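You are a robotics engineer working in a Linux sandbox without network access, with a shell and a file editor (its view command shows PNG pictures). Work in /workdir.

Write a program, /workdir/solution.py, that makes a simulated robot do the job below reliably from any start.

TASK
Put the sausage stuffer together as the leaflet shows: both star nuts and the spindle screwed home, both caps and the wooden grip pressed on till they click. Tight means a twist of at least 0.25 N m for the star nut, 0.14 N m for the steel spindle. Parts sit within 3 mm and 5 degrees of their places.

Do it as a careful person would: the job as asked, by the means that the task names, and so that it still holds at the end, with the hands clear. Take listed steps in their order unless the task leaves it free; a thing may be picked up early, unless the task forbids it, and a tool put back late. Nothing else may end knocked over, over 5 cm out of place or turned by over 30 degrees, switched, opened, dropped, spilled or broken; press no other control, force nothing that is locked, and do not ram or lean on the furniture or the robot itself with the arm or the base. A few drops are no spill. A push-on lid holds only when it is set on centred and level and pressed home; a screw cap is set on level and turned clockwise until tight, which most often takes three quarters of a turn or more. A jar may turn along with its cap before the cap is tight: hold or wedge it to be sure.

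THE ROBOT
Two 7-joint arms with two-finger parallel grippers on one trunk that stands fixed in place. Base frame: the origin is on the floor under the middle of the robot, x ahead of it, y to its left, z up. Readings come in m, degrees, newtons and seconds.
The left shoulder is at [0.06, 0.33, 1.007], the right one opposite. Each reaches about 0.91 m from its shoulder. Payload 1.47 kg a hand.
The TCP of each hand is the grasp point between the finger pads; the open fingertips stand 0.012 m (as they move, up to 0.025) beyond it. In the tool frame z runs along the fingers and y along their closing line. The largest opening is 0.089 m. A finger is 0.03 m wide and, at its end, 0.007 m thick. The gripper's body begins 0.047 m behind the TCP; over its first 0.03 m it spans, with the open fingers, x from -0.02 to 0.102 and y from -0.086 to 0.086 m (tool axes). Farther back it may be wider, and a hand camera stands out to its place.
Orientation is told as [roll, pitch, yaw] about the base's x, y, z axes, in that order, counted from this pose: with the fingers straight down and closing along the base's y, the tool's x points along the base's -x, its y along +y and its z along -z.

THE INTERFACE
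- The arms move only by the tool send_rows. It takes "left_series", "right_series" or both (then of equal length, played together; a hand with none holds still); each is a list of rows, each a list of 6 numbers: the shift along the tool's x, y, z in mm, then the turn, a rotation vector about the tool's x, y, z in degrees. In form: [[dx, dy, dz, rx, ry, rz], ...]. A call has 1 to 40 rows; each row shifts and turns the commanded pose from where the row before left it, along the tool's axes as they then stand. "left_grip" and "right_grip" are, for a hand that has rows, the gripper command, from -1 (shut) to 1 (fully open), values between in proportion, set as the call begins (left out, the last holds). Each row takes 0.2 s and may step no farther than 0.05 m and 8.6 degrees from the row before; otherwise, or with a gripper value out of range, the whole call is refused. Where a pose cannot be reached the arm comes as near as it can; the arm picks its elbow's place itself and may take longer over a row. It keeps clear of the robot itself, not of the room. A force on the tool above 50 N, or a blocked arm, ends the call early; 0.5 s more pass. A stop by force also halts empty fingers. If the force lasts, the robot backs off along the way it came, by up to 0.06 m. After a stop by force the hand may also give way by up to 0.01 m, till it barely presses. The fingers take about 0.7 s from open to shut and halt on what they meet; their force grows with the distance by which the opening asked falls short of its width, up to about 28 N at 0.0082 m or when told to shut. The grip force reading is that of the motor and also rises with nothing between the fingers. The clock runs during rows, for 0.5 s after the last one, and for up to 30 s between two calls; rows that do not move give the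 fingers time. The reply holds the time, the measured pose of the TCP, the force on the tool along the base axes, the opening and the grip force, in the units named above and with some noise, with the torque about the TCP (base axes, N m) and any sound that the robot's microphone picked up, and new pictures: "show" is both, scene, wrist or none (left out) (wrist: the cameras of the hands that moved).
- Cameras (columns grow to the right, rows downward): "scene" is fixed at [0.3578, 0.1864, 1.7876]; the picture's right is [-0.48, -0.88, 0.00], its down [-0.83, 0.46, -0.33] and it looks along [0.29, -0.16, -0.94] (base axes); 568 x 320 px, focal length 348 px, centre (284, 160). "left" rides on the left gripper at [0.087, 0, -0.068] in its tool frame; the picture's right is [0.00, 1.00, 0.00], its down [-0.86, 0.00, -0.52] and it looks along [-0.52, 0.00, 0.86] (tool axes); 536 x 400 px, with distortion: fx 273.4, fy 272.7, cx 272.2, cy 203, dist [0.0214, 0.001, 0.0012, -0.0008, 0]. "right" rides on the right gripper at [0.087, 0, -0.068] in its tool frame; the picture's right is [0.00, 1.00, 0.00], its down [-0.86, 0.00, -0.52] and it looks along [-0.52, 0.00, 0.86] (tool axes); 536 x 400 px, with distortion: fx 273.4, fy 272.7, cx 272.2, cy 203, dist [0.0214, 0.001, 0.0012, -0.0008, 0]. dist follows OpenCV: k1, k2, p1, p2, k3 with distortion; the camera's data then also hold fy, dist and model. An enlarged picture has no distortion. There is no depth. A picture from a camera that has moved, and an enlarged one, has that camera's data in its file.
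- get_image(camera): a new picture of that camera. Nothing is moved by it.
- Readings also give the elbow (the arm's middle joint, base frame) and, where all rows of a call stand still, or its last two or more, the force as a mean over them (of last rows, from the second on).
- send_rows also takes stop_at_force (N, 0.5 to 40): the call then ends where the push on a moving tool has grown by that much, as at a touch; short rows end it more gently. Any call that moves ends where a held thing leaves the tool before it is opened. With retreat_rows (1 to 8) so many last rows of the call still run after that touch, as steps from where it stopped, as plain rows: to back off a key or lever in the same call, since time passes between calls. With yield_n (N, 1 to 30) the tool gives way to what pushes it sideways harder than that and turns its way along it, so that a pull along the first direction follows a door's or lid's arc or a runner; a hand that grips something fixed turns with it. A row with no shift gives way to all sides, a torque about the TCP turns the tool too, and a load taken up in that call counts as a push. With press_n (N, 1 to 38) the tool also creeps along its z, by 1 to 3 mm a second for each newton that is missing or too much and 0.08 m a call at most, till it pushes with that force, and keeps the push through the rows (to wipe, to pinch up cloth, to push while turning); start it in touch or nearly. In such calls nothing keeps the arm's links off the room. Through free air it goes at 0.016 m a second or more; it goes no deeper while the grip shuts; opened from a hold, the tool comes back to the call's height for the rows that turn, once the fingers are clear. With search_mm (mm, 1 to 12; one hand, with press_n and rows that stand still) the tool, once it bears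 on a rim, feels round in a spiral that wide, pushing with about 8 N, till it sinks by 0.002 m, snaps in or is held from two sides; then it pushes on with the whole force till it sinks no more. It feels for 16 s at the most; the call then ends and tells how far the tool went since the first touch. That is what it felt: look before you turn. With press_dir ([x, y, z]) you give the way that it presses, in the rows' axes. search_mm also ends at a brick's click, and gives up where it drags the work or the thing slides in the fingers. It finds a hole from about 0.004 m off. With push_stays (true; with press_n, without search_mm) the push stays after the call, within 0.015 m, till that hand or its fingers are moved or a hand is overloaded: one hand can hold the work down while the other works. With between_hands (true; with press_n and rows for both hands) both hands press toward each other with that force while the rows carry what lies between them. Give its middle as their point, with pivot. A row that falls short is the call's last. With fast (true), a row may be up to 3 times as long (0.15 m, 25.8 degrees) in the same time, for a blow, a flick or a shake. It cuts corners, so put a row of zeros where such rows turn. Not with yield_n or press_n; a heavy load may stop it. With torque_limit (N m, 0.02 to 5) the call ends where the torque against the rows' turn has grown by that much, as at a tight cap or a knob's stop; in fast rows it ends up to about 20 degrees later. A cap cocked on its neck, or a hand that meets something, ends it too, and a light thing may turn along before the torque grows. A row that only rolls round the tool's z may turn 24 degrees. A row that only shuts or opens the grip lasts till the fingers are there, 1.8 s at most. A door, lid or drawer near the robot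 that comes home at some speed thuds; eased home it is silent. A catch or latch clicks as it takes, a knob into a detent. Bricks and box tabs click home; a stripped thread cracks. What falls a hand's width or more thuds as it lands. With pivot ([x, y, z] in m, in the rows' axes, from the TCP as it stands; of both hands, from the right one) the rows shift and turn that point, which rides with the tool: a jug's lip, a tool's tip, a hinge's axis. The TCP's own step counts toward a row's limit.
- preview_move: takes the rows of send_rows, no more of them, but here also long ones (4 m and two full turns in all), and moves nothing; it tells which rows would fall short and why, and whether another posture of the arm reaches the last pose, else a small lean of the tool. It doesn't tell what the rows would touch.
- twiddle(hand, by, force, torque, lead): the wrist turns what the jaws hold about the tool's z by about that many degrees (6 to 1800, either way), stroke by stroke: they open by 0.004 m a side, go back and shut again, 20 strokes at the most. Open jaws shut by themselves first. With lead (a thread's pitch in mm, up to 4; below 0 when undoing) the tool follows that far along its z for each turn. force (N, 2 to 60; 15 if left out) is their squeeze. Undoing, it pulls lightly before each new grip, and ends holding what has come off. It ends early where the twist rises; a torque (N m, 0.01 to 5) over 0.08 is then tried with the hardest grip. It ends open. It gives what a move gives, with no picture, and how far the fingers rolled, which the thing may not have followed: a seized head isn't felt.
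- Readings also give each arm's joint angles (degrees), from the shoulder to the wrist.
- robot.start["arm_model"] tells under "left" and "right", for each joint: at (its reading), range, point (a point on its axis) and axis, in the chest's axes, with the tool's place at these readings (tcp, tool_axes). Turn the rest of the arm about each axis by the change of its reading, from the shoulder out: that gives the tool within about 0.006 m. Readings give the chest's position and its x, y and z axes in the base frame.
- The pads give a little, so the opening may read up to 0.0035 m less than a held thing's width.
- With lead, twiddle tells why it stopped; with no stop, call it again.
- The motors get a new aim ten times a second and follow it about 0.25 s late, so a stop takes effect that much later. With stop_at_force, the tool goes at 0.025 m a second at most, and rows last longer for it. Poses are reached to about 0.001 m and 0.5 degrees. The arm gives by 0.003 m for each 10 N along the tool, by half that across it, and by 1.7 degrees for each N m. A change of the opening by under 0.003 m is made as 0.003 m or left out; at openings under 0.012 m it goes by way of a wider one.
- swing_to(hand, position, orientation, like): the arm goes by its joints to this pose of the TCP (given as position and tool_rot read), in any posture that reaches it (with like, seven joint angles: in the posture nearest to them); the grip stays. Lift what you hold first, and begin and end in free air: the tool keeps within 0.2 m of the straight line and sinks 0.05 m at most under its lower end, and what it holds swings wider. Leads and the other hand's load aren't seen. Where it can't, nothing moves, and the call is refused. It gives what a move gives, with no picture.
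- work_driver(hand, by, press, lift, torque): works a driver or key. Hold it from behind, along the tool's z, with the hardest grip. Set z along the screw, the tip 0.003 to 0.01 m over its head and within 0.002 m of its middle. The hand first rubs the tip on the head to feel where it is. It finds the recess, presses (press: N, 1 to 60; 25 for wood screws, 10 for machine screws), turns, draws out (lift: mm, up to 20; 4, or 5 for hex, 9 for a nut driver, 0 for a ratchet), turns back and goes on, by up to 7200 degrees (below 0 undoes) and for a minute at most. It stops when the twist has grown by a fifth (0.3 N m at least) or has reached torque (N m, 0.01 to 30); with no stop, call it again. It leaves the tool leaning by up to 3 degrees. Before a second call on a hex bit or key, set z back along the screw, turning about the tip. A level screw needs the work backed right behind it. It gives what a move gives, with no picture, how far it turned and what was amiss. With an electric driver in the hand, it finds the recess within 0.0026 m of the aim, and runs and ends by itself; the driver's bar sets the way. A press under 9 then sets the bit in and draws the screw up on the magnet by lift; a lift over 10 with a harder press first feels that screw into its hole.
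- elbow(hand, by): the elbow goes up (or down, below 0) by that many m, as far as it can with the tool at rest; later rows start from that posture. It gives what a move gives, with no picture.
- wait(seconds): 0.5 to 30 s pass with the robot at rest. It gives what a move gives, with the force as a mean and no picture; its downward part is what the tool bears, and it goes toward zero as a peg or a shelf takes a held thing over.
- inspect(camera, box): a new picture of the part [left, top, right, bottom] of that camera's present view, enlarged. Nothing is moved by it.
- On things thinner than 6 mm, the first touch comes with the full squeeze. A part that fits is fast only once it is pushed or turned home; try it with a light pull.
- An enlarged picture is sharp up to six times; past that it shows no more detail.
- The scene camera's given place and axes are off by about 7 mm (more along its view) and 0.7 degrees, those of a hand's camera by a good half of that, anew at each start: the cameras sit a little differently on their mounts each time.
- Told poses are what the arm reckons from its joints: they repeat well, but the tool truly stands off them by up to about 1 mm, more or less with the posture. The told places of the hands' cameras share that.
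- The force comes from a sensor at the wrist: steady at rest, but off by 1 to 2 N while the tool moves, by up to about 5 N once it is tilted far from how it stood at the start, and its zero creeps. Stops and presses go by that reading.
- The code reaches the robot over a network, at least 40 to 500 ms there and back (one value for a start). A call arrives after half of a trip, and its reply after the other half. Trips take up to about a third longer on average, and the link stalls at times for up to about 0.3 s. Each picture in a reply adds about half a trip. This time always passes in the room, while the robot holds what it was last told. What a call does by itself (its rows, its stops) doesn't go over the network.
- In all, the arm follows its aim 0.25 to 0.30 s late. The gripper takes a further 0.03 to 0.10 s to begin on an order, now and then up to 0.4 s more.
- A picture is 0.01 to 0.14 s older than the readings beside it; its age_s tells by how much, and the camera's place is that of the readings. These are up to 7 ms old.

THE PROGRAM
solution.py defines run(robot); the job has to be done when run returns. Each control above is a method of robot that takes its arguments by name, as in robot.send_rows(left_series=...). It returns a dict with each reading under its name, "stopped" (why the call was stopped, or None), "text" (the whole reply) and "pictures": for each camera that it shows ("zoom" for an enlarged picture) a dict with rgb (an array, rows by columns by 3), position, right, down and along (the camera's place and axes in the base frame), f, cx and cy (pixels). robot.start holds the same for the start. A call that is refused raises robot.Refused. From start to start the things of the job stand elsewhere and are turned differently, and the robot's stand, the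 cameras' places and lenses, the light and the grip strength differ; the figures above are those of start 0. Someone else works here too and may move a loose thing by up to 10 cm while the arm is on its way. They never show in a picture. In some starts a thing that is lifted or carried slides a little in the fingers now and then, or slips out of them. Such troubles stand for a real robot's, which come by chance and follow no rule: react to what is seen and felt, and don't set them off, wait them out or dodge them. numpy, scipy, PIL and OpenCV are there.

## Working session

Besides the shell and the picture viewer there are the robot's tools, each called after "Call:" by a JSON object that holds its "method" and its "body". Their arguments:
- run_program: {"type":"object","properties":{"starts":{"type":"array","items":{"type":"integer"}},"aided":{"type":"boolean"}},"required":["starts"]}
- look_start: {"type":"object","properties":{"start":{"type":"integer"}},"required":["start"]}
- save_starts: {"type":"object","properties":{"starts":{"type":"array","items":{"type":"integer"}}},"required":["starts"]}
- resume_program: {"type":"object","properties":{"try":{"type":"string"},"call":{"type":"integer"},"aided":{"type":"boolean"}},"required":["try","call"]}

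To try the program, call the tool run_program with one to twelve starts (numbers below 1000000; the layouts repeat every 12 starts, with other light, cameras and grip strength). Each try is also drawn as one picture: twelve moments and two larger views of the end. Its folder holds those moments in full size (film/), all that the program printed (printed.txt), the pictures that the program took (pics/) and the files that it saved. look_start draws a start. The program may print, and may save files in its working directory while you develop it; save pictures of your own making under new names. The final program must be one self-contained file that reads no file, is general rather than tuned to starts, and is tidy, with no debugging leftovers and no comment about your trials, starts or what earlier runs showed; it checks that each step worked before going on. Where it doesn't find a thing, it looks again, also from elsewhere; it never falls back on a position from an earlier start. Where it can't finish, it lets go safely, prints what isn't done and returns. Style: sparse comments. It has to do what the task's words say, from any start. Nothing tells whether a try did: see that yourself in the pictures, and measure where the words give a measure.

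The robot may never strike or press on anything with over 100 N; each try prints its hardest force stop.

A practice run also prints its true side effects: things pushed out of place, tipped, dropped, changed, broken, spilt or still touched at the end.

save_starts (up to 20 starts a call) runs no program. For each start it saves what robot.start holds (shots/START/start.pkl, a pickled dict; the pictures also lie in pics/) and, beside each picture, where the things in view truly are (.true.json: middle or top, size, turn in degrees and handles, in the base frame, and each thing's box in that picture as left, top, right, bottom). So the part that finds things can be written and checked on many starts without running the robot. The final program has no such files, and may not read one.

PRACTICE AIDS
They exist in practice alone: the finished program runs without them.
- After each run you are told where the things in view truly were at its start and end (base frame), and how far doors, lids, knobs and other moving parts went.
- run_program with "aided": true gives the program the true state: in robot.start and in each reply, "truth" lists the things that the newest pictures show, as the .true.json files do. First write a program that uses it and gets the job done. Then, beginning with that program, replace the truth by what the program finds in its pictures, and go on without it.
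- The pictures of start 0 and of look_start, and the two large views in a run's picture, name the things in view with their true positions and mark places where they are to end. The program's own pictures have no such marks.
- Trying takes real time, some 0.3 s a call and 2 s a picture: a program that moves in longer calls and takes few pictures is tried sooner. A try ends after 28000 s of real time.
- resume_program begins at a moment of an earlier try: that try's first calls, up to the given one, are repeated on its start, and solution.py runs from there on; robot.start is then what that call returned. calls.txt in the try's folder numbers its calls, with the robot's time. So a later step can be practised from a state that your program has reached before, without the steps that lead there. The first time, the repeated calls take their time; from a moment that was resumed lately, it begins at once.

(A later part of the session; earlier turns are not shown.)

```bash
cd /workdir && wc -l src/*.py && cat src/a_math.py src/b_solids.py src/c_parts.py
```

```text
  119 src/a_math.py
  166 src/b_solids.py
  193 src/c_parts.py
  172 src/d_vision.py
  279 src/e_arm.py
  253 src/f_bench.py
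  181 src/g_plan.py
  469 src/h_job.py
 1832 total
"""Assembles the sausage stuffer: finds each part with the hand cameras, plans a grip for it and fits it."""
from collections import namedtuple
from contextlib import suppress
from functools import lru_cache
from itertools import islice, product

import cv2
import numpy as np
from scipy.spatial.transform import Rotation

MM = 0.001
X, Y, Z = np.eye(3)


class Trouble(Exception):
    """A step did not work out; the part, if given, is not where it was thought to be."""

    def __init__(self, text, part=None):
        super().__init__(text)
        self.part = part


def first(items):
    return items[0]


# ---------------------------------------------------------------- poses

def dot(a, b):
    return np.einsum("...i,...i->...", a, b)


def norm(v):
    return np.sqrt(dot(v, v))


def unit(v):
    v = np.asarray(v, float)
    return v / (norm(v)[..., None] + 1e-12)


def pose(rotation=None, position=(0, 0, 0)):
    T = np.eye(4)
    if rotation is not None:
        T[:3, :3] = rotation
    T[:3, 3] = position
    return T


def shift(v):
    return pose(None, v)


def lifted(T, height):
    return shift(Z * height) @ T


def at_height(T, height):
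    return lifted(T, height - T[2, 3])


def mm(x, y, z):
    return np.array([x, y, z]) * MM


def turn(axis, degrees, about=(0, 0, 0)):
    R = Rotation.from_rotvec(unit(axis) * np.radians(degrees)).as_matrix()
    return pose(R, about - R @ about)


def inv(T):
    return np.linalg.inv(T)


def apply(T, points):
    return points @ T[..., :3, :3].swapaxes(-1, -2) + (T[:3, 3] if T.ndim == 2 else T[:, None, :3, 3])


def rotvec(R):
    return Rotation.from_matrix(R[..., :3, :3]).as_rotvec()


def nudged(T, step, about):
    R = Rotation.from_rotvec(step[3:]).as_matrix()
    return pose(R, about - R @ about + step[:3]) @ T


def angle(a, b):
    return np.degrees(np.arccos(np.clip(np.sum(unit(a) * unit(b), -1), -1, 1)))


def heading(v):
    return np.degrees(np.arctan2(v[..., 1], v[..., 0]))


def level(degrees):
    a = np.radians(degrees)
    return np.stack([np.cos(a), np.sin(a), 0 * a], -1)


def frame(z, y, position=(0, 0, 0)):
    z = unit(z)
    x = unit(np.cross(y, z))
    return pose(np.c_[x, np.cross(z, x), z], position)


def between(A, B, share):
    R = Rotation.from_rotvec(rotvec(inv(A) @ B) * share).as_matrix()
    return pose(A[:3, :3] @ R, A[:3, 3] + (B[:3, 3] - A[:3, 3]) * share)


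def gap(A, B):
    return norm(A[:3, 3] - B[:3, 3]), np.degrees(norm(rotvec(inv(A) @ B)))


def alike(A, B, millimetres, degrees):
    return np.less(gap(A, B), (millimetres * MM, degrees)).all()


# ---------------------------------------------------------------- solids

def spread(count):
    count = max(int(np.ceil(count)), 1)
    return (np.arange(count) + 0.5) / count


def lattice(*ranges):
    return np.stack(np.meshgrid(*ranges, indexing="ij"), -1).reshape(-1, len(ranges))


def rows_of(*columns):
    return np.concatenate([c.reshape(-1, 3) for c in np.broadcast_arrays(*columns)], 1)


class Solid:
    """An outline in mm, counter-clockwise. Edge rows hold a point, its tangent and both faces' normals."""

    def __init__(self, outline, colour, at=(0, 0, 0), hole=()):
        self.colour, self.at = colour, mm(*at)
        loops = [np.array(loop) * MM for loop in (outline, hole) if len(loop)]
        last, self.a, self.b = (np.concatenate([np.roll(loop, k, 0) for loop in loops]) for k in (1, 0, -1))
        self.along = unit(self.b - self.a)
        self.before, self.out = (v[:, ::-1] * [1, -1] for v in (unit(self.a - last), self.along))
        self.corner = angle(self.before, self.out) > 39


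class Lathe(Solid):
    def sweep(self, degrees, rz):
        return level(degrees)[:, None] * rz[..., :1] + Z * rz[..., 1:]

    def sample(self, step):
        creases, contours, skin = [], [], []
        sides = spread(72) * 360
        for i, (a, b, out) in enumerate(zip(self.a, self.b, self.out)):
            line = a + (b - a) * spread(norm(b - a) / step)[:, None]
            if a[0] > 0:
                ring = spread(max(2 * np.pi * a[0] / step, 16)) * 360
                (creases if self.corner[i] else contours).append(rows_of(
                    self.sweep(ring, a), level(ring + 90)[:, None],
                    self.sweep(ring, self.before[i]), self.sweep(ring, out)))
            if out[0] > 0.2:
                contours.append(rows_of(self.sweep(sides, line), self.sweep(sides, self.along[i]),
                                        self.sweep(sides - 2.5, out), self.sweep(sides + 2.5, out)))
            for point in line[line[:, 0] > 0]:
                ring = spread(2 * np.pi * point[0] / step) * 360
                skin.append(rows_of(self.sweep(ring, point), self.sweep(ring, out)))
        return creases, contours, skin

    def blocks(self, start, way):
        (r0, z0), (r1, z1) = self.a.T, self.b.T
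        flat = z0 == z1
        z, dz = start[:, 2:], way[:, 2:] + 1e-12
        pp, pd, dd = (np.sum(u[:, :2] * v[:, :2], 1)[:, None] for u, v in ((start, start), (start, way), (way, way)))
        t = (z0[flat] - z) / dz
        rr = pp + 2 * t * pd + t * t * dd
        hit = ((t > 0) & (t < 1) & ((rr - r0[flat] ** 2) * (rr - r1[flat] ** 2) < 0)).any(1)
        r0, z0, r1, z1 = r0[~flat], z0[~flat], r1[~flat], z1[~flat]
        slope = (r1 - r0) / (z1 - z0)
        r, dr = r0 + slope * (z - z0), slope * dz
        a, b = dd - dr * dr + 1e-15, pd - r * dr
        root = b * b - a * (pp - r * r)
        for sign in (-1, 1):
            t = (sign * np.sqrt(np.abs(root)) - b) / a
            hit |= ((root > 0) & (t > 0) & (t < 1) & ((z + t * dz - z0) * (z + t * dz - z1) < 0)).any(1)
        return hit


class Prism(Solid):
    def __init__(self, outline, low, high, colour, **where):
        super().__init__(outline, colour, **where)
        self.low, self.high = low * MM, high * MM

    def covers(self, points):
        (x0, y0), (x1, y1), x, y = self.a.T, self.b.T, points[:, :1], points[:, 1:2]
        return (((y0 > y) != (y1 > y)) & (x < x0 + (y - y0) * (x1 - x0) / (y1 - y0 + 1e-15))).sum(1) % 2 == 1

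    def sample(self, step):
        creases, contours, skin = [], [], []
        ups = Z * (self.low + (self.high - self.low) * spread((self.high - self.low) / step))[:, None]
        sides = (np.c_[v, np.zeros(len(v))] for v in (self.a, self.b, self.along, self.out, self.before))
        for corner, a, b, along, out, before in zip(self.corner, *sides):
            line = a + (b - a) * spread(norm(b - a) / step)[:, None]
            creases += [rows_of(line + Z * self.low, along, out, -Z), rows_of(line + Z * self.high, along, out, Z)]
            (creases if corner else contours).append(rows_of(a + ups, Z, before, out))
            skin.append(rows_of(line[:, None] + ups, out))
        spans = (lo + (hi - lo) * spread((hi - lo) / step) for lo, hi in zip(self.a.min(0), self.a.max(0)))
        face = np.stack(np.meshgrid(*spans, [0.0]), -1).reshape(-1, 3)
        face = face[self.covers(face)]
        return creases, contours, skin + [rows_of(face + Z * self.low, -Z), rows_of(face + Z * self.high, Z)]

    def blocks(self, start, way):
        side = self.b - self.a
        dx, dy = self.a[:, 0] - start[:, :1], self.a[:, 1] - start[:, 1:2]
        cross = way[:, :1] * side[:, 1] - way[:, 1:2] * side[:, 0] + 1e-15
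        t = (dx * side[:, 1] - dy * side[:, 0]) / cross
        s = (dx * way[:, 1:2] - dy * way[:, :1]) / cross
        z = start[:, 2:] + t * way[:, 2:]
        hit = ((t > 0) & (t < 1) & (s >= 0) & (s <= 1) & (z > self.low) & (z < self.high)).any(1)
        for height in (self.low, self.high):
            t = (height - start[:, 2]) / (way[:, 2] + 1e-12)
            hit |= (t > 0) & (t < 1) & self.covers(start + way * t[:, None])
        return hit


def block(x, y, z, colour):
    (x0, x1), (y0, y1) = sorted(x), sorted(y)
    return Prism([(x0, y0), (x1, y0), (x1, y1), (x0, y1)], *z, colour)


def pin(x, y, radius, low, high, tip, taper, colour="steel"):
    return Lathe([(0, low), (radius, low), (radius, high - taper), (tip, high), (0, high)], colour, at=(x, y, 0))


class Shape:
    def __init__(self, solids, step=1.5):
        self.solids, self.step = solids, step * MM
        edges, sharp, skin, colours = [], [], [], []
        for solid in solids:
            creases, contours, faces = solid.sample(self.step)
            for rows, store in ((creases + contours, edges), (faces, skin)):
                rows = np.concatenate(rows)
                rows[:, :3] += solid.at
                store.append(rows.reshape(len(rows), -1, 3))
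            sharp.append(np.arange(len(edges[-1])) < sum(map(len, creases)))
            colours += [solid.colour] * len(skin[-1])
        self.edges, self.sharp, self.skin = map(np.concatenate, (edges, sharp, skin))
        self.colours = np.array(colours)
        self.dense = points = np.r_[self.edges[self.sharp, 0], self.skin[:, 0]]
        self.cloud = points[np.unique(np.floor(points / (3 * MM)), axis=0, return_index=True)[1]]
        self.middle = (points.min(0) + points.max(0)) / 2
        self.radius = norm(points - self.middle).max()
        cones = dot(self.skin[:, 0] - self.middle, self.skin[:, 1])
        self.centroid = self.middle + 0.75 * cones @ (self.skin[:, 0] - self.middle) / cones.sum()

    def hides(self, points, eye):
        hidden = np.zeros(len(points), bool)
        way = eye - points
        near = norm(np.cross(self.middle - points, unit(way))) < self.radius
        if near.any():
            for solid in self.solids:
                hidden[near] |= solid.blocks(points[near] - solid.at, way[near])
        return hidden

    def outline(self, eye):
        way = eye - self.edges[:, 0]
        one, other = (dot(way, self.edges[:, k]) > 0 for k in (2, 3))
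        return np.flatnonzero((one != other) | (self.sharp & one))


class Wire:
    """Straight edges alone, for fitting to a silhouette."""

    def __init__(self, lines):
        ends = np.array(lines) * MM
        self.edges = np.concatenate([rows_of(a + (b - a) * spread(20)[:, None], unit(b - a), Z, Z)
                                     for a, b in ends]).reshape(-1, 4, 3)
        self.middle = ends.mean((0, 1))

    def hides(self, points, eye):
        return np.zeros(len(points), bool)

    def outline(self, eye):
        return np.arange(len(self.edges))


# ---------------------------------------------------------------- the parts, in mm from the middle of their feet

BASE = Shape([block((-109.8, 109.8), (-67.8, 67.8), (4, 15.7), "green"), block((-90, 90), (-50, 50), (0, 4), "green"),
              Lathe([(44, 16), (49, 16), (49, 23), (45.2, 23), (44, 21)], "green"),
              *[pin(x, 0, 3.9, 16, 169, 2.9, 3) for x in (-80, 80)],
              *[pin(x, -52.5, 3, 16, 40, 2, 2) for x in (-26, 26)]])
CANISTER = Shape([Lathe([(0, 0), (42.6, 0), (42.6, 100), (41.5, 100), (40, 97), (40, 3), (0, 3)], "steel"),
                  Lathe([(0, 50), (39.9, 50), (39.9, 59), (0, 59)], "pink"),
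                  block((-21, 21), (-49.7, -41.5), (8, 48), "steel"), block((-21, 21), (-56.7, -49.7), (8, 11), "steel"),
                  *[block((s * 19, s * 21), (-54.5, -49.7), (11, 48), "steel") for s in (-1, 1)],
                  *[block((s * 12.5, s * 21), (-56.7, -54.5), (11, 48), "steel") for s in (-1, 1)],
                  *[block((-5, 5), (42, 60.5), z, "steel") for z in ((40.5, 46.3), (90.6, 95.8))],
                  block((-7.7, 7.7), (60.5, 78), (39, 99.7), "black")])
NOZZLE = Shape([Prism([(16.7, -14), (16.7, 14), (14, 16.7), (-14, 16.7), (-16.7, 14), (-16.7, -14), (-14, -16.7),
                       (14, -16.7)], 0, 3, "white"), Lathe([(0, 3), (11, 3), (8, 87), (0, 87)], "white")], 1.0)
PISTON = Shape([Lathe([(0, 0), (38, 0), (39.25, 2), (39.25, 12), (0, 12)], "steel"),
                Lathe([(0, 12), (39.2, 12), (38, 14), (14, 14), (14, 36), (9.4, 36), (7.4, 34), (7.4, 18), (0, 18)], "white"),
                pin(27, 0, 2.5, 14, 23, 1.5, 2)], 1.2)
VENT_CAP = Shape([pin(0, 0, 7, 0, 26, 5.5, 2, "yellow")], 0.7)
TUBE = Shape([Lathe([(4.5, 1.5), (5.75, 0), (9, 0), (9, 130), (5.75, 130), (4.5, 128.5)], "steel")], 1.0)
CROSSBAR = Shape([block((-15, 15), (-97, 97), (0, 13.8), "green"),
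                  Lathe([(6.5, 14), (13, 14), (13, 32), (8, 32), (6.5, 30.5)], "yellow"),
                  *[Lathe([(0, 13.8), (4.45, 13.8), (4.45, 13.9), (0, 13.9)], "steel", at=(0, y, 0)) for y in (-80, 80)]], 1.2)
NUT = Shape([Prism([level(a)[:2] * (17.8 - 2.2 * level(6 * a)[0]) for a in np.arange(48) * 7.5], 7, 20, "black"),
             Lathe([(4.4, 0), (9, 0), (9, 7), (4.4, 7)], "black"),
             Lathe([(0, 20), (4.36, 20), (4.36, 20.1), (0, 20.1)], "black")], 1.0)
SPINDLE = Shape([Lathe([(0, 0), (4.4, 0), (5.8, 2), (5.8, 74.8), (15.55, 74.8), (15.55, 87.8), (0, 87.8)], "steel"),
                 block((-5, 5), (-5, 5), (87.8, 98.5), "steel"), block((-3.5, 3.5), (-3.5, 3.5), (100.2, 100.3), "steel"),
                 pin(0, 0, 3.1, 100.3, 110, 2, 2)], 0.8)
WHEEL = Shape([Lathe([(34, 2.5), (36, 0.5), (43, 0.5), (45, 2.5), (45, 10), (43, 12), (36, 12), (34, 10)], "black"),
               *[block(*sides[::order], z, "black") for s in (-1, 1) for order in (1, -1)
                 for *sides, z in (((s * 13.4, s * 34), (-3.85, 3.85), (2.3, 9.8)),)],
               Prism([(-13.4, -13.4), (13.4, -13.4), (13.4, 13.4), (-13.4, 13.4)], 0, 12, "black",
                     hole=[(-5.5, -5.5), (-5.5, 5.5), (5.5, 5.5), (5.5, -5.5)]),
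               pin(39.4, 0, 3, 12, 26, 2, 2)], 1.0)
GRIP = Shape([Lathe([(0, 0), (8.45, 0), (8.4, 15.7), (10.45, 28), (9.5, 36), (5, 40), (0, 40)], "wood")], 0.8)
RED_CAP = Shape([Lathe([(0, 10), (3.5, 10), (3.5, 0), (11, 0), (11, 15), (6, 17.2), (0, 18)], "red")], 0.7)
BOARD = Shape([block((-154.5, 154.5), (-114.5, 114.5), (0, 8), "blue")], 4.0)
PEGS = Shape([Lathe([(6.55, 8), (10.6, 8), (10.6, 38), (6.55, 38)], "blue", at=(115, 50, 0)),
              *[pin(x, -80, 2.5, 8, 17, 2, 1, "blue") for x in (65, 125)],
              *[pin(x, 70, 3.5, 8, 34, 3, 1, "blue") for x in (-80, -10)]])
CRADLE = Shape([block((-115, -95), (35, 42), (8, 16), "blue")])
FINGER_EDGES = Wire([np.multiply(line, [1, s, 1]) for s in (-1, 1) for line in (
    [(16.64, 51.0, -4.06), (16.68, 51.0, 7.94)], [(16.68, 50.2, 9.34), (16.68, 46.8, 9.34)],
    [(11.04, 44.4, 10.86), (-10.96, 44.4, 10.94)], [(-13.97, 44.3, 8.05), (-14.07, 44.3, -20.95)])])


def advance(width):
    """How far, in mm, the fingers have moved forward from fully open."""
    return np.sqrt(55 ** 2 - (width / 2 - 8.99) ** 2) - 42.04


@lru_cache(None)
def finger_shape(width):
    a, h = advance(width), width / 2
    boxes = [(13.88, h - 0.04, h + 1.17, a - 25, a + 10.91), (16.65, h + 1.17, h + 6.85, a - 26, a + 9.62),
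             (8.66, h + 6.85, h + 13.8, a - 36, a + 1)]
    return Shape([block((-x, x), (s * y0, s * y1), z, "black") for x, y0, y1, *z in boxes for s in (-1, 1)])


def hand_boxes(narrow, wide):
    """The boxes (box, axis, low and high) that the hand takes up at all openings between two widths in mm."""
    back, ahead = sorted((advance(narrow), advance(wide)))
    near, far = narrow / 2, wide / 2
    side = np.array([[(-16.7, 16.7), (near, far + 7), (back - 26, ahead + 10.5)],
                     [(-9, 9), (near + 7, far + 14), (back - 36, ahead + 1)],
                     [(-21, 21), (near + 1, far + 23), (back - 45, ahead - 26)],
                     [(-22, 22), (0, max(far + 44, 66)), (-90, ahead - 46)]])
    body = [[(-27, 27), (-55, 55), (-80, -44)], [(-41, 41), (-56, 56), (-180, -77)], [(-61, 0), (-22, 22), (-128, -75)],
            [(73, 115), (-17, 17), (-101, -59)], [(30, 93), (-9, 9), (-138, -77)], [(-50, 50), (-50, 50), (-270, -150)]]
    return np.concatenate([side, side[..., ::-1] * [[-1], [-1], [0]] + side * [[0], [0], [1]], body]) * MM


@lru_cache(None)
def hand_points(narrow, wide):
    points = []
    for box in hand_boxes(narrow, wide):
        step = 4 * MM + max(-box[2, 1], 0) / 8
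        grid = lattice(*(np.linspace(low, high, int((high - low) / step) + 2) for low, high in box))
        points.append(grid[(grid[:, :2] == box[:2, 0]).any(1) | (grid == box[:, 1]).any(1)])
    return np.concatenate(points)


class Grasps:
    """Tool poses, in a part's frame, that pinch it at a point (mm): by closing line, lean, depth and side offset."""

    def __init__(self, point, width, depths, closings=range(0, 360, 15), leans=range(0, 121, 15), offsets=(0, 7),
                 room=5, cost=0.0):
        self.width, self.opening = width, min(width + 2 * room, 88.8)
        self.round = len(closings) >= 24
        leans, offsets = (np.unique([values, np.negative(values)]) for values in (leans, offsets))
        ways = lattice(leans, depths, offsets)
        tools = [turn(Y, lean) @ shift(mm(offset, 0, depth - 11 - advance(width))) for lean, depth, offset in ways]
        self.poses = np.concatenate([frame(-Z, level(closing), mm(*point)) @ tools for closing in closings])
        self.costs = np.tile(cost + (ways[:, 2] / 11) ** 2 + np.abs(ways[:, 1] / depths[0] - 1), len(closings))
        end_on = angle((self.poses @ MOUNT)[:, :3, 3] - mm(*point), Z) < 12
        self.costs += end_on * (point[2] / 50) ** 2


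Thread = namedtuple("Thread", "length pitch torque")


class Part:
    """A part: how it looks and can lie (tilts in degrees), where it is gripped, and its seats on its host.

    It enters its seat from `entry` mm above and may stand proud there till it is pressed or screwed home. It may be
    found propped up on a board, and after an upset also tumbled over."""

    def __init__(self, name, shape, colour, folds, tilts=(0,), grasps=(), host=None, seats=(), entry=0, key=None,
                 clicks=False, thread=None, first_turn=0, bias=0.0, propped=(), tumbled=()):
        self.name, self.shape, self.colour, self.folds = name, shape, colour, folds
        self.grasps, self.host, self.seats, self.entry = grasps, host, np.array(seats), entry * MM
        self.key = key and (Shape(shape.solids[-key[0]:], 0.7), key[1])
        self.clicks, self.thread, self.first_turn, self.bias = clicks, thread, first_turn, bias
        self.tilts, self.propped, self.tumbled = tilts, propped, tumbled
        self.proud = thread.length if thread else 3 * MM * clicks
        self.parent = self.place = self.seat = None
        self.fast = self.upset = False

    @property
    def rests(self):
        return self.tilts + self.tumbled * self.upset

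    @property
    def pose(self):
        return self.parent.pose @ self.place if self.parent else self.place

    @property
    def root(self):
        return self.parent.root if self.parent else self

    @property
    def fell_home(self):
        """Whether a part that was lost on the way has come to sit on its seat."""
        if self.seat is None:
            return False
        lean, offset = (self.pose - self.host.pose @ self.seat)[:3, 2:].T
        return norm(lean) < 0.07 and norm(offset[:2]) < 3 * MM and offset[2] < self.proud + 3 * MM

    def lodge(self, T, height):
        """Notes that the part sits on its seat, turned as at this pose and so much short of home."""
        self.parent, self.place = self.host, at_height(inv(self.host.pose) @ T, self.seat[2, 3] + height)


def spun(count, *points, axes=np.eye(4)):
    return [shift(mm(*point)) @ axes @ turn(Z, 360 * k / count) for point in points for k in range(count)]


def make_parts():
    """The parts in the leaflet's order."""
    def by_corners(z, width, **choices):
        return Grasps((0, 0, z), width, (6, 4), **{"leans": range(45, 136, 15), "offsets": (7, 10, 12), "cost": 2.0, **choices})

    base = Part("base", BASE, "green", 1, key=(2, 2))
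    across = [side * a + half for a in (25, 40, 55) for side in (-1, 1) for half in (0, 180)]
    canister = Part("canister", CANISTER, "pink", 1, (0,), [Grasps((0, 0, 80), 85.2, (20, 13), across, range(0, 46, 5), (0,))],
                    base, spun(1, (0, 0, 16)), 18)
    nozzle = Part("nozzle", NOZZLE, "white", 4, (95.7, 0),
                  [Grasps((0, 0, z), 22.2 - z / 14, (9, 6), leans=range(30, 151, 15), cost=z / 30 - 1) for z in (30, 42)]
                  + [Grasps((0, 0, 1.5), 33.4, (9, 5), range(0, 360, 90), range(90, 151, 15), (0, 5), 6, cost=1.5)],
                  canister, spun(4, (0, -50.6, 28), axes=turn(X, 90)), 38, propped=(90,))
    piston = Part("piston", PISTON, "white", 1, (0,), [Grasps((0, 0, 28), 28, (10, 7), leans=range(0, 51, 10))],
                  canister, spun(24, (0, 0, 70)), 30, key=(1, 90), bias=3.0)
    vent_cap = Part("vent cap", VENT_CAP, "yellow", 0, (0, 90),
                    [Grasps((0, 0, 16), 14, (10, 6), offsets=(0, 5, 8)), by_corners(14, 14)],
                    piston, spun(24, (27, 0, 14)), 9, clicks=True)
    tubes = [Part("tube", TUBE, "steel", 0, (0, 90),
                  [Grasps((0, 0, 108), 18, (15, 7), leans=range(0, 61, 10), offsets=(0,)), by_corners(70, 18, offsets=(0, 7, 10))],
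                  base, spun(24, (-80, 0, 16), (80, 0, 16)), 153) for _ in range(2)]
    crossbar = Part("crossbar", CROSSBAR, "green", 2, (0,),
                    [Grasps((0, 0, 8), 30, (6,), (0, 180), range(0, 41, 10)),
                     Grasps((0, 0, 25), 26, (9, 6, 4), leans=range(0, 51, 10), cost=0.5)],
                    base, spun(2, (0, 0, 146), axes=turn(Z, 90)), 23, tumbled=(90, 180))
    nuts = [Part("star nut", NUT, "black", 6, (0,),
                 [Grasps((0, 0, 14), 40, (10, 7), leans=range(0, 51, 10), room=4),
                  by_corners(12, 40, leans=range(45, 181, 15), offsets=(0, 10, 12))],
                 base, spun(24, (-80, 0, 160), (80, 0, 160)), 9, thread=Thread(7 * MM, 1.2 * MM, 0.25), first_turn=60,
                 tumbled=(90, 180)) for _ in range(2)]
    spindle = Part("spindle", SPINDLE, "steel", 4, (82.1,),
                   [Grasps((0, 0, 81.3), 32, (10, 6), room=8),
                    Grasps((0, 0, 52), 11.6, (8, 5), leans=range(60, 121, 15), offsets=(0, 7), room=6, cost=2.0)],
                   crossbar, spun(24, (0, 0, -42.8)), 75, thread=Thread(10 * MM, 1.75 * MM, 0.14), propped=(0,))
    wheel = Part("handwheel", WHEEL, "black", 1, (0,), [Grasps((39.4, 0, 20), 6, (6, 4), leans=range(0, 41, 10))],
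                 spindle, spun(4, (0, 0, 87.8)), 22.2, key=(1, 4), tumbled=(171,))
    grip = Part("wooden grip", GRIP, "wood", 0, (0, 86), [Grasps((0, 0, 27), 20.9, (14, 8)), by_corners(27, 20.9)],
                wheel, spun(24, (39.4, 0, 12)), 14, clicks=True)
    red_cap = Part("red cap", RED_CAP, "red", 0, (0, 90),
                   [Grasps((0, 0, 9), 22, (7, 5), leans=range(0, 101, 10), offsets=(0, 6, 10)),
                    by_corners(8, 22, leans=(45, 120, 135, 150, 180))],
                   spindle, spun(24, (0, 0, 100.3)), 10, clicks=True, tumbled=(180,))
    return [base, canister, nozzle, vent_cap, piston, *tubes, crossbar, *nuts, spindle, wheel, red_cap, grip]
```

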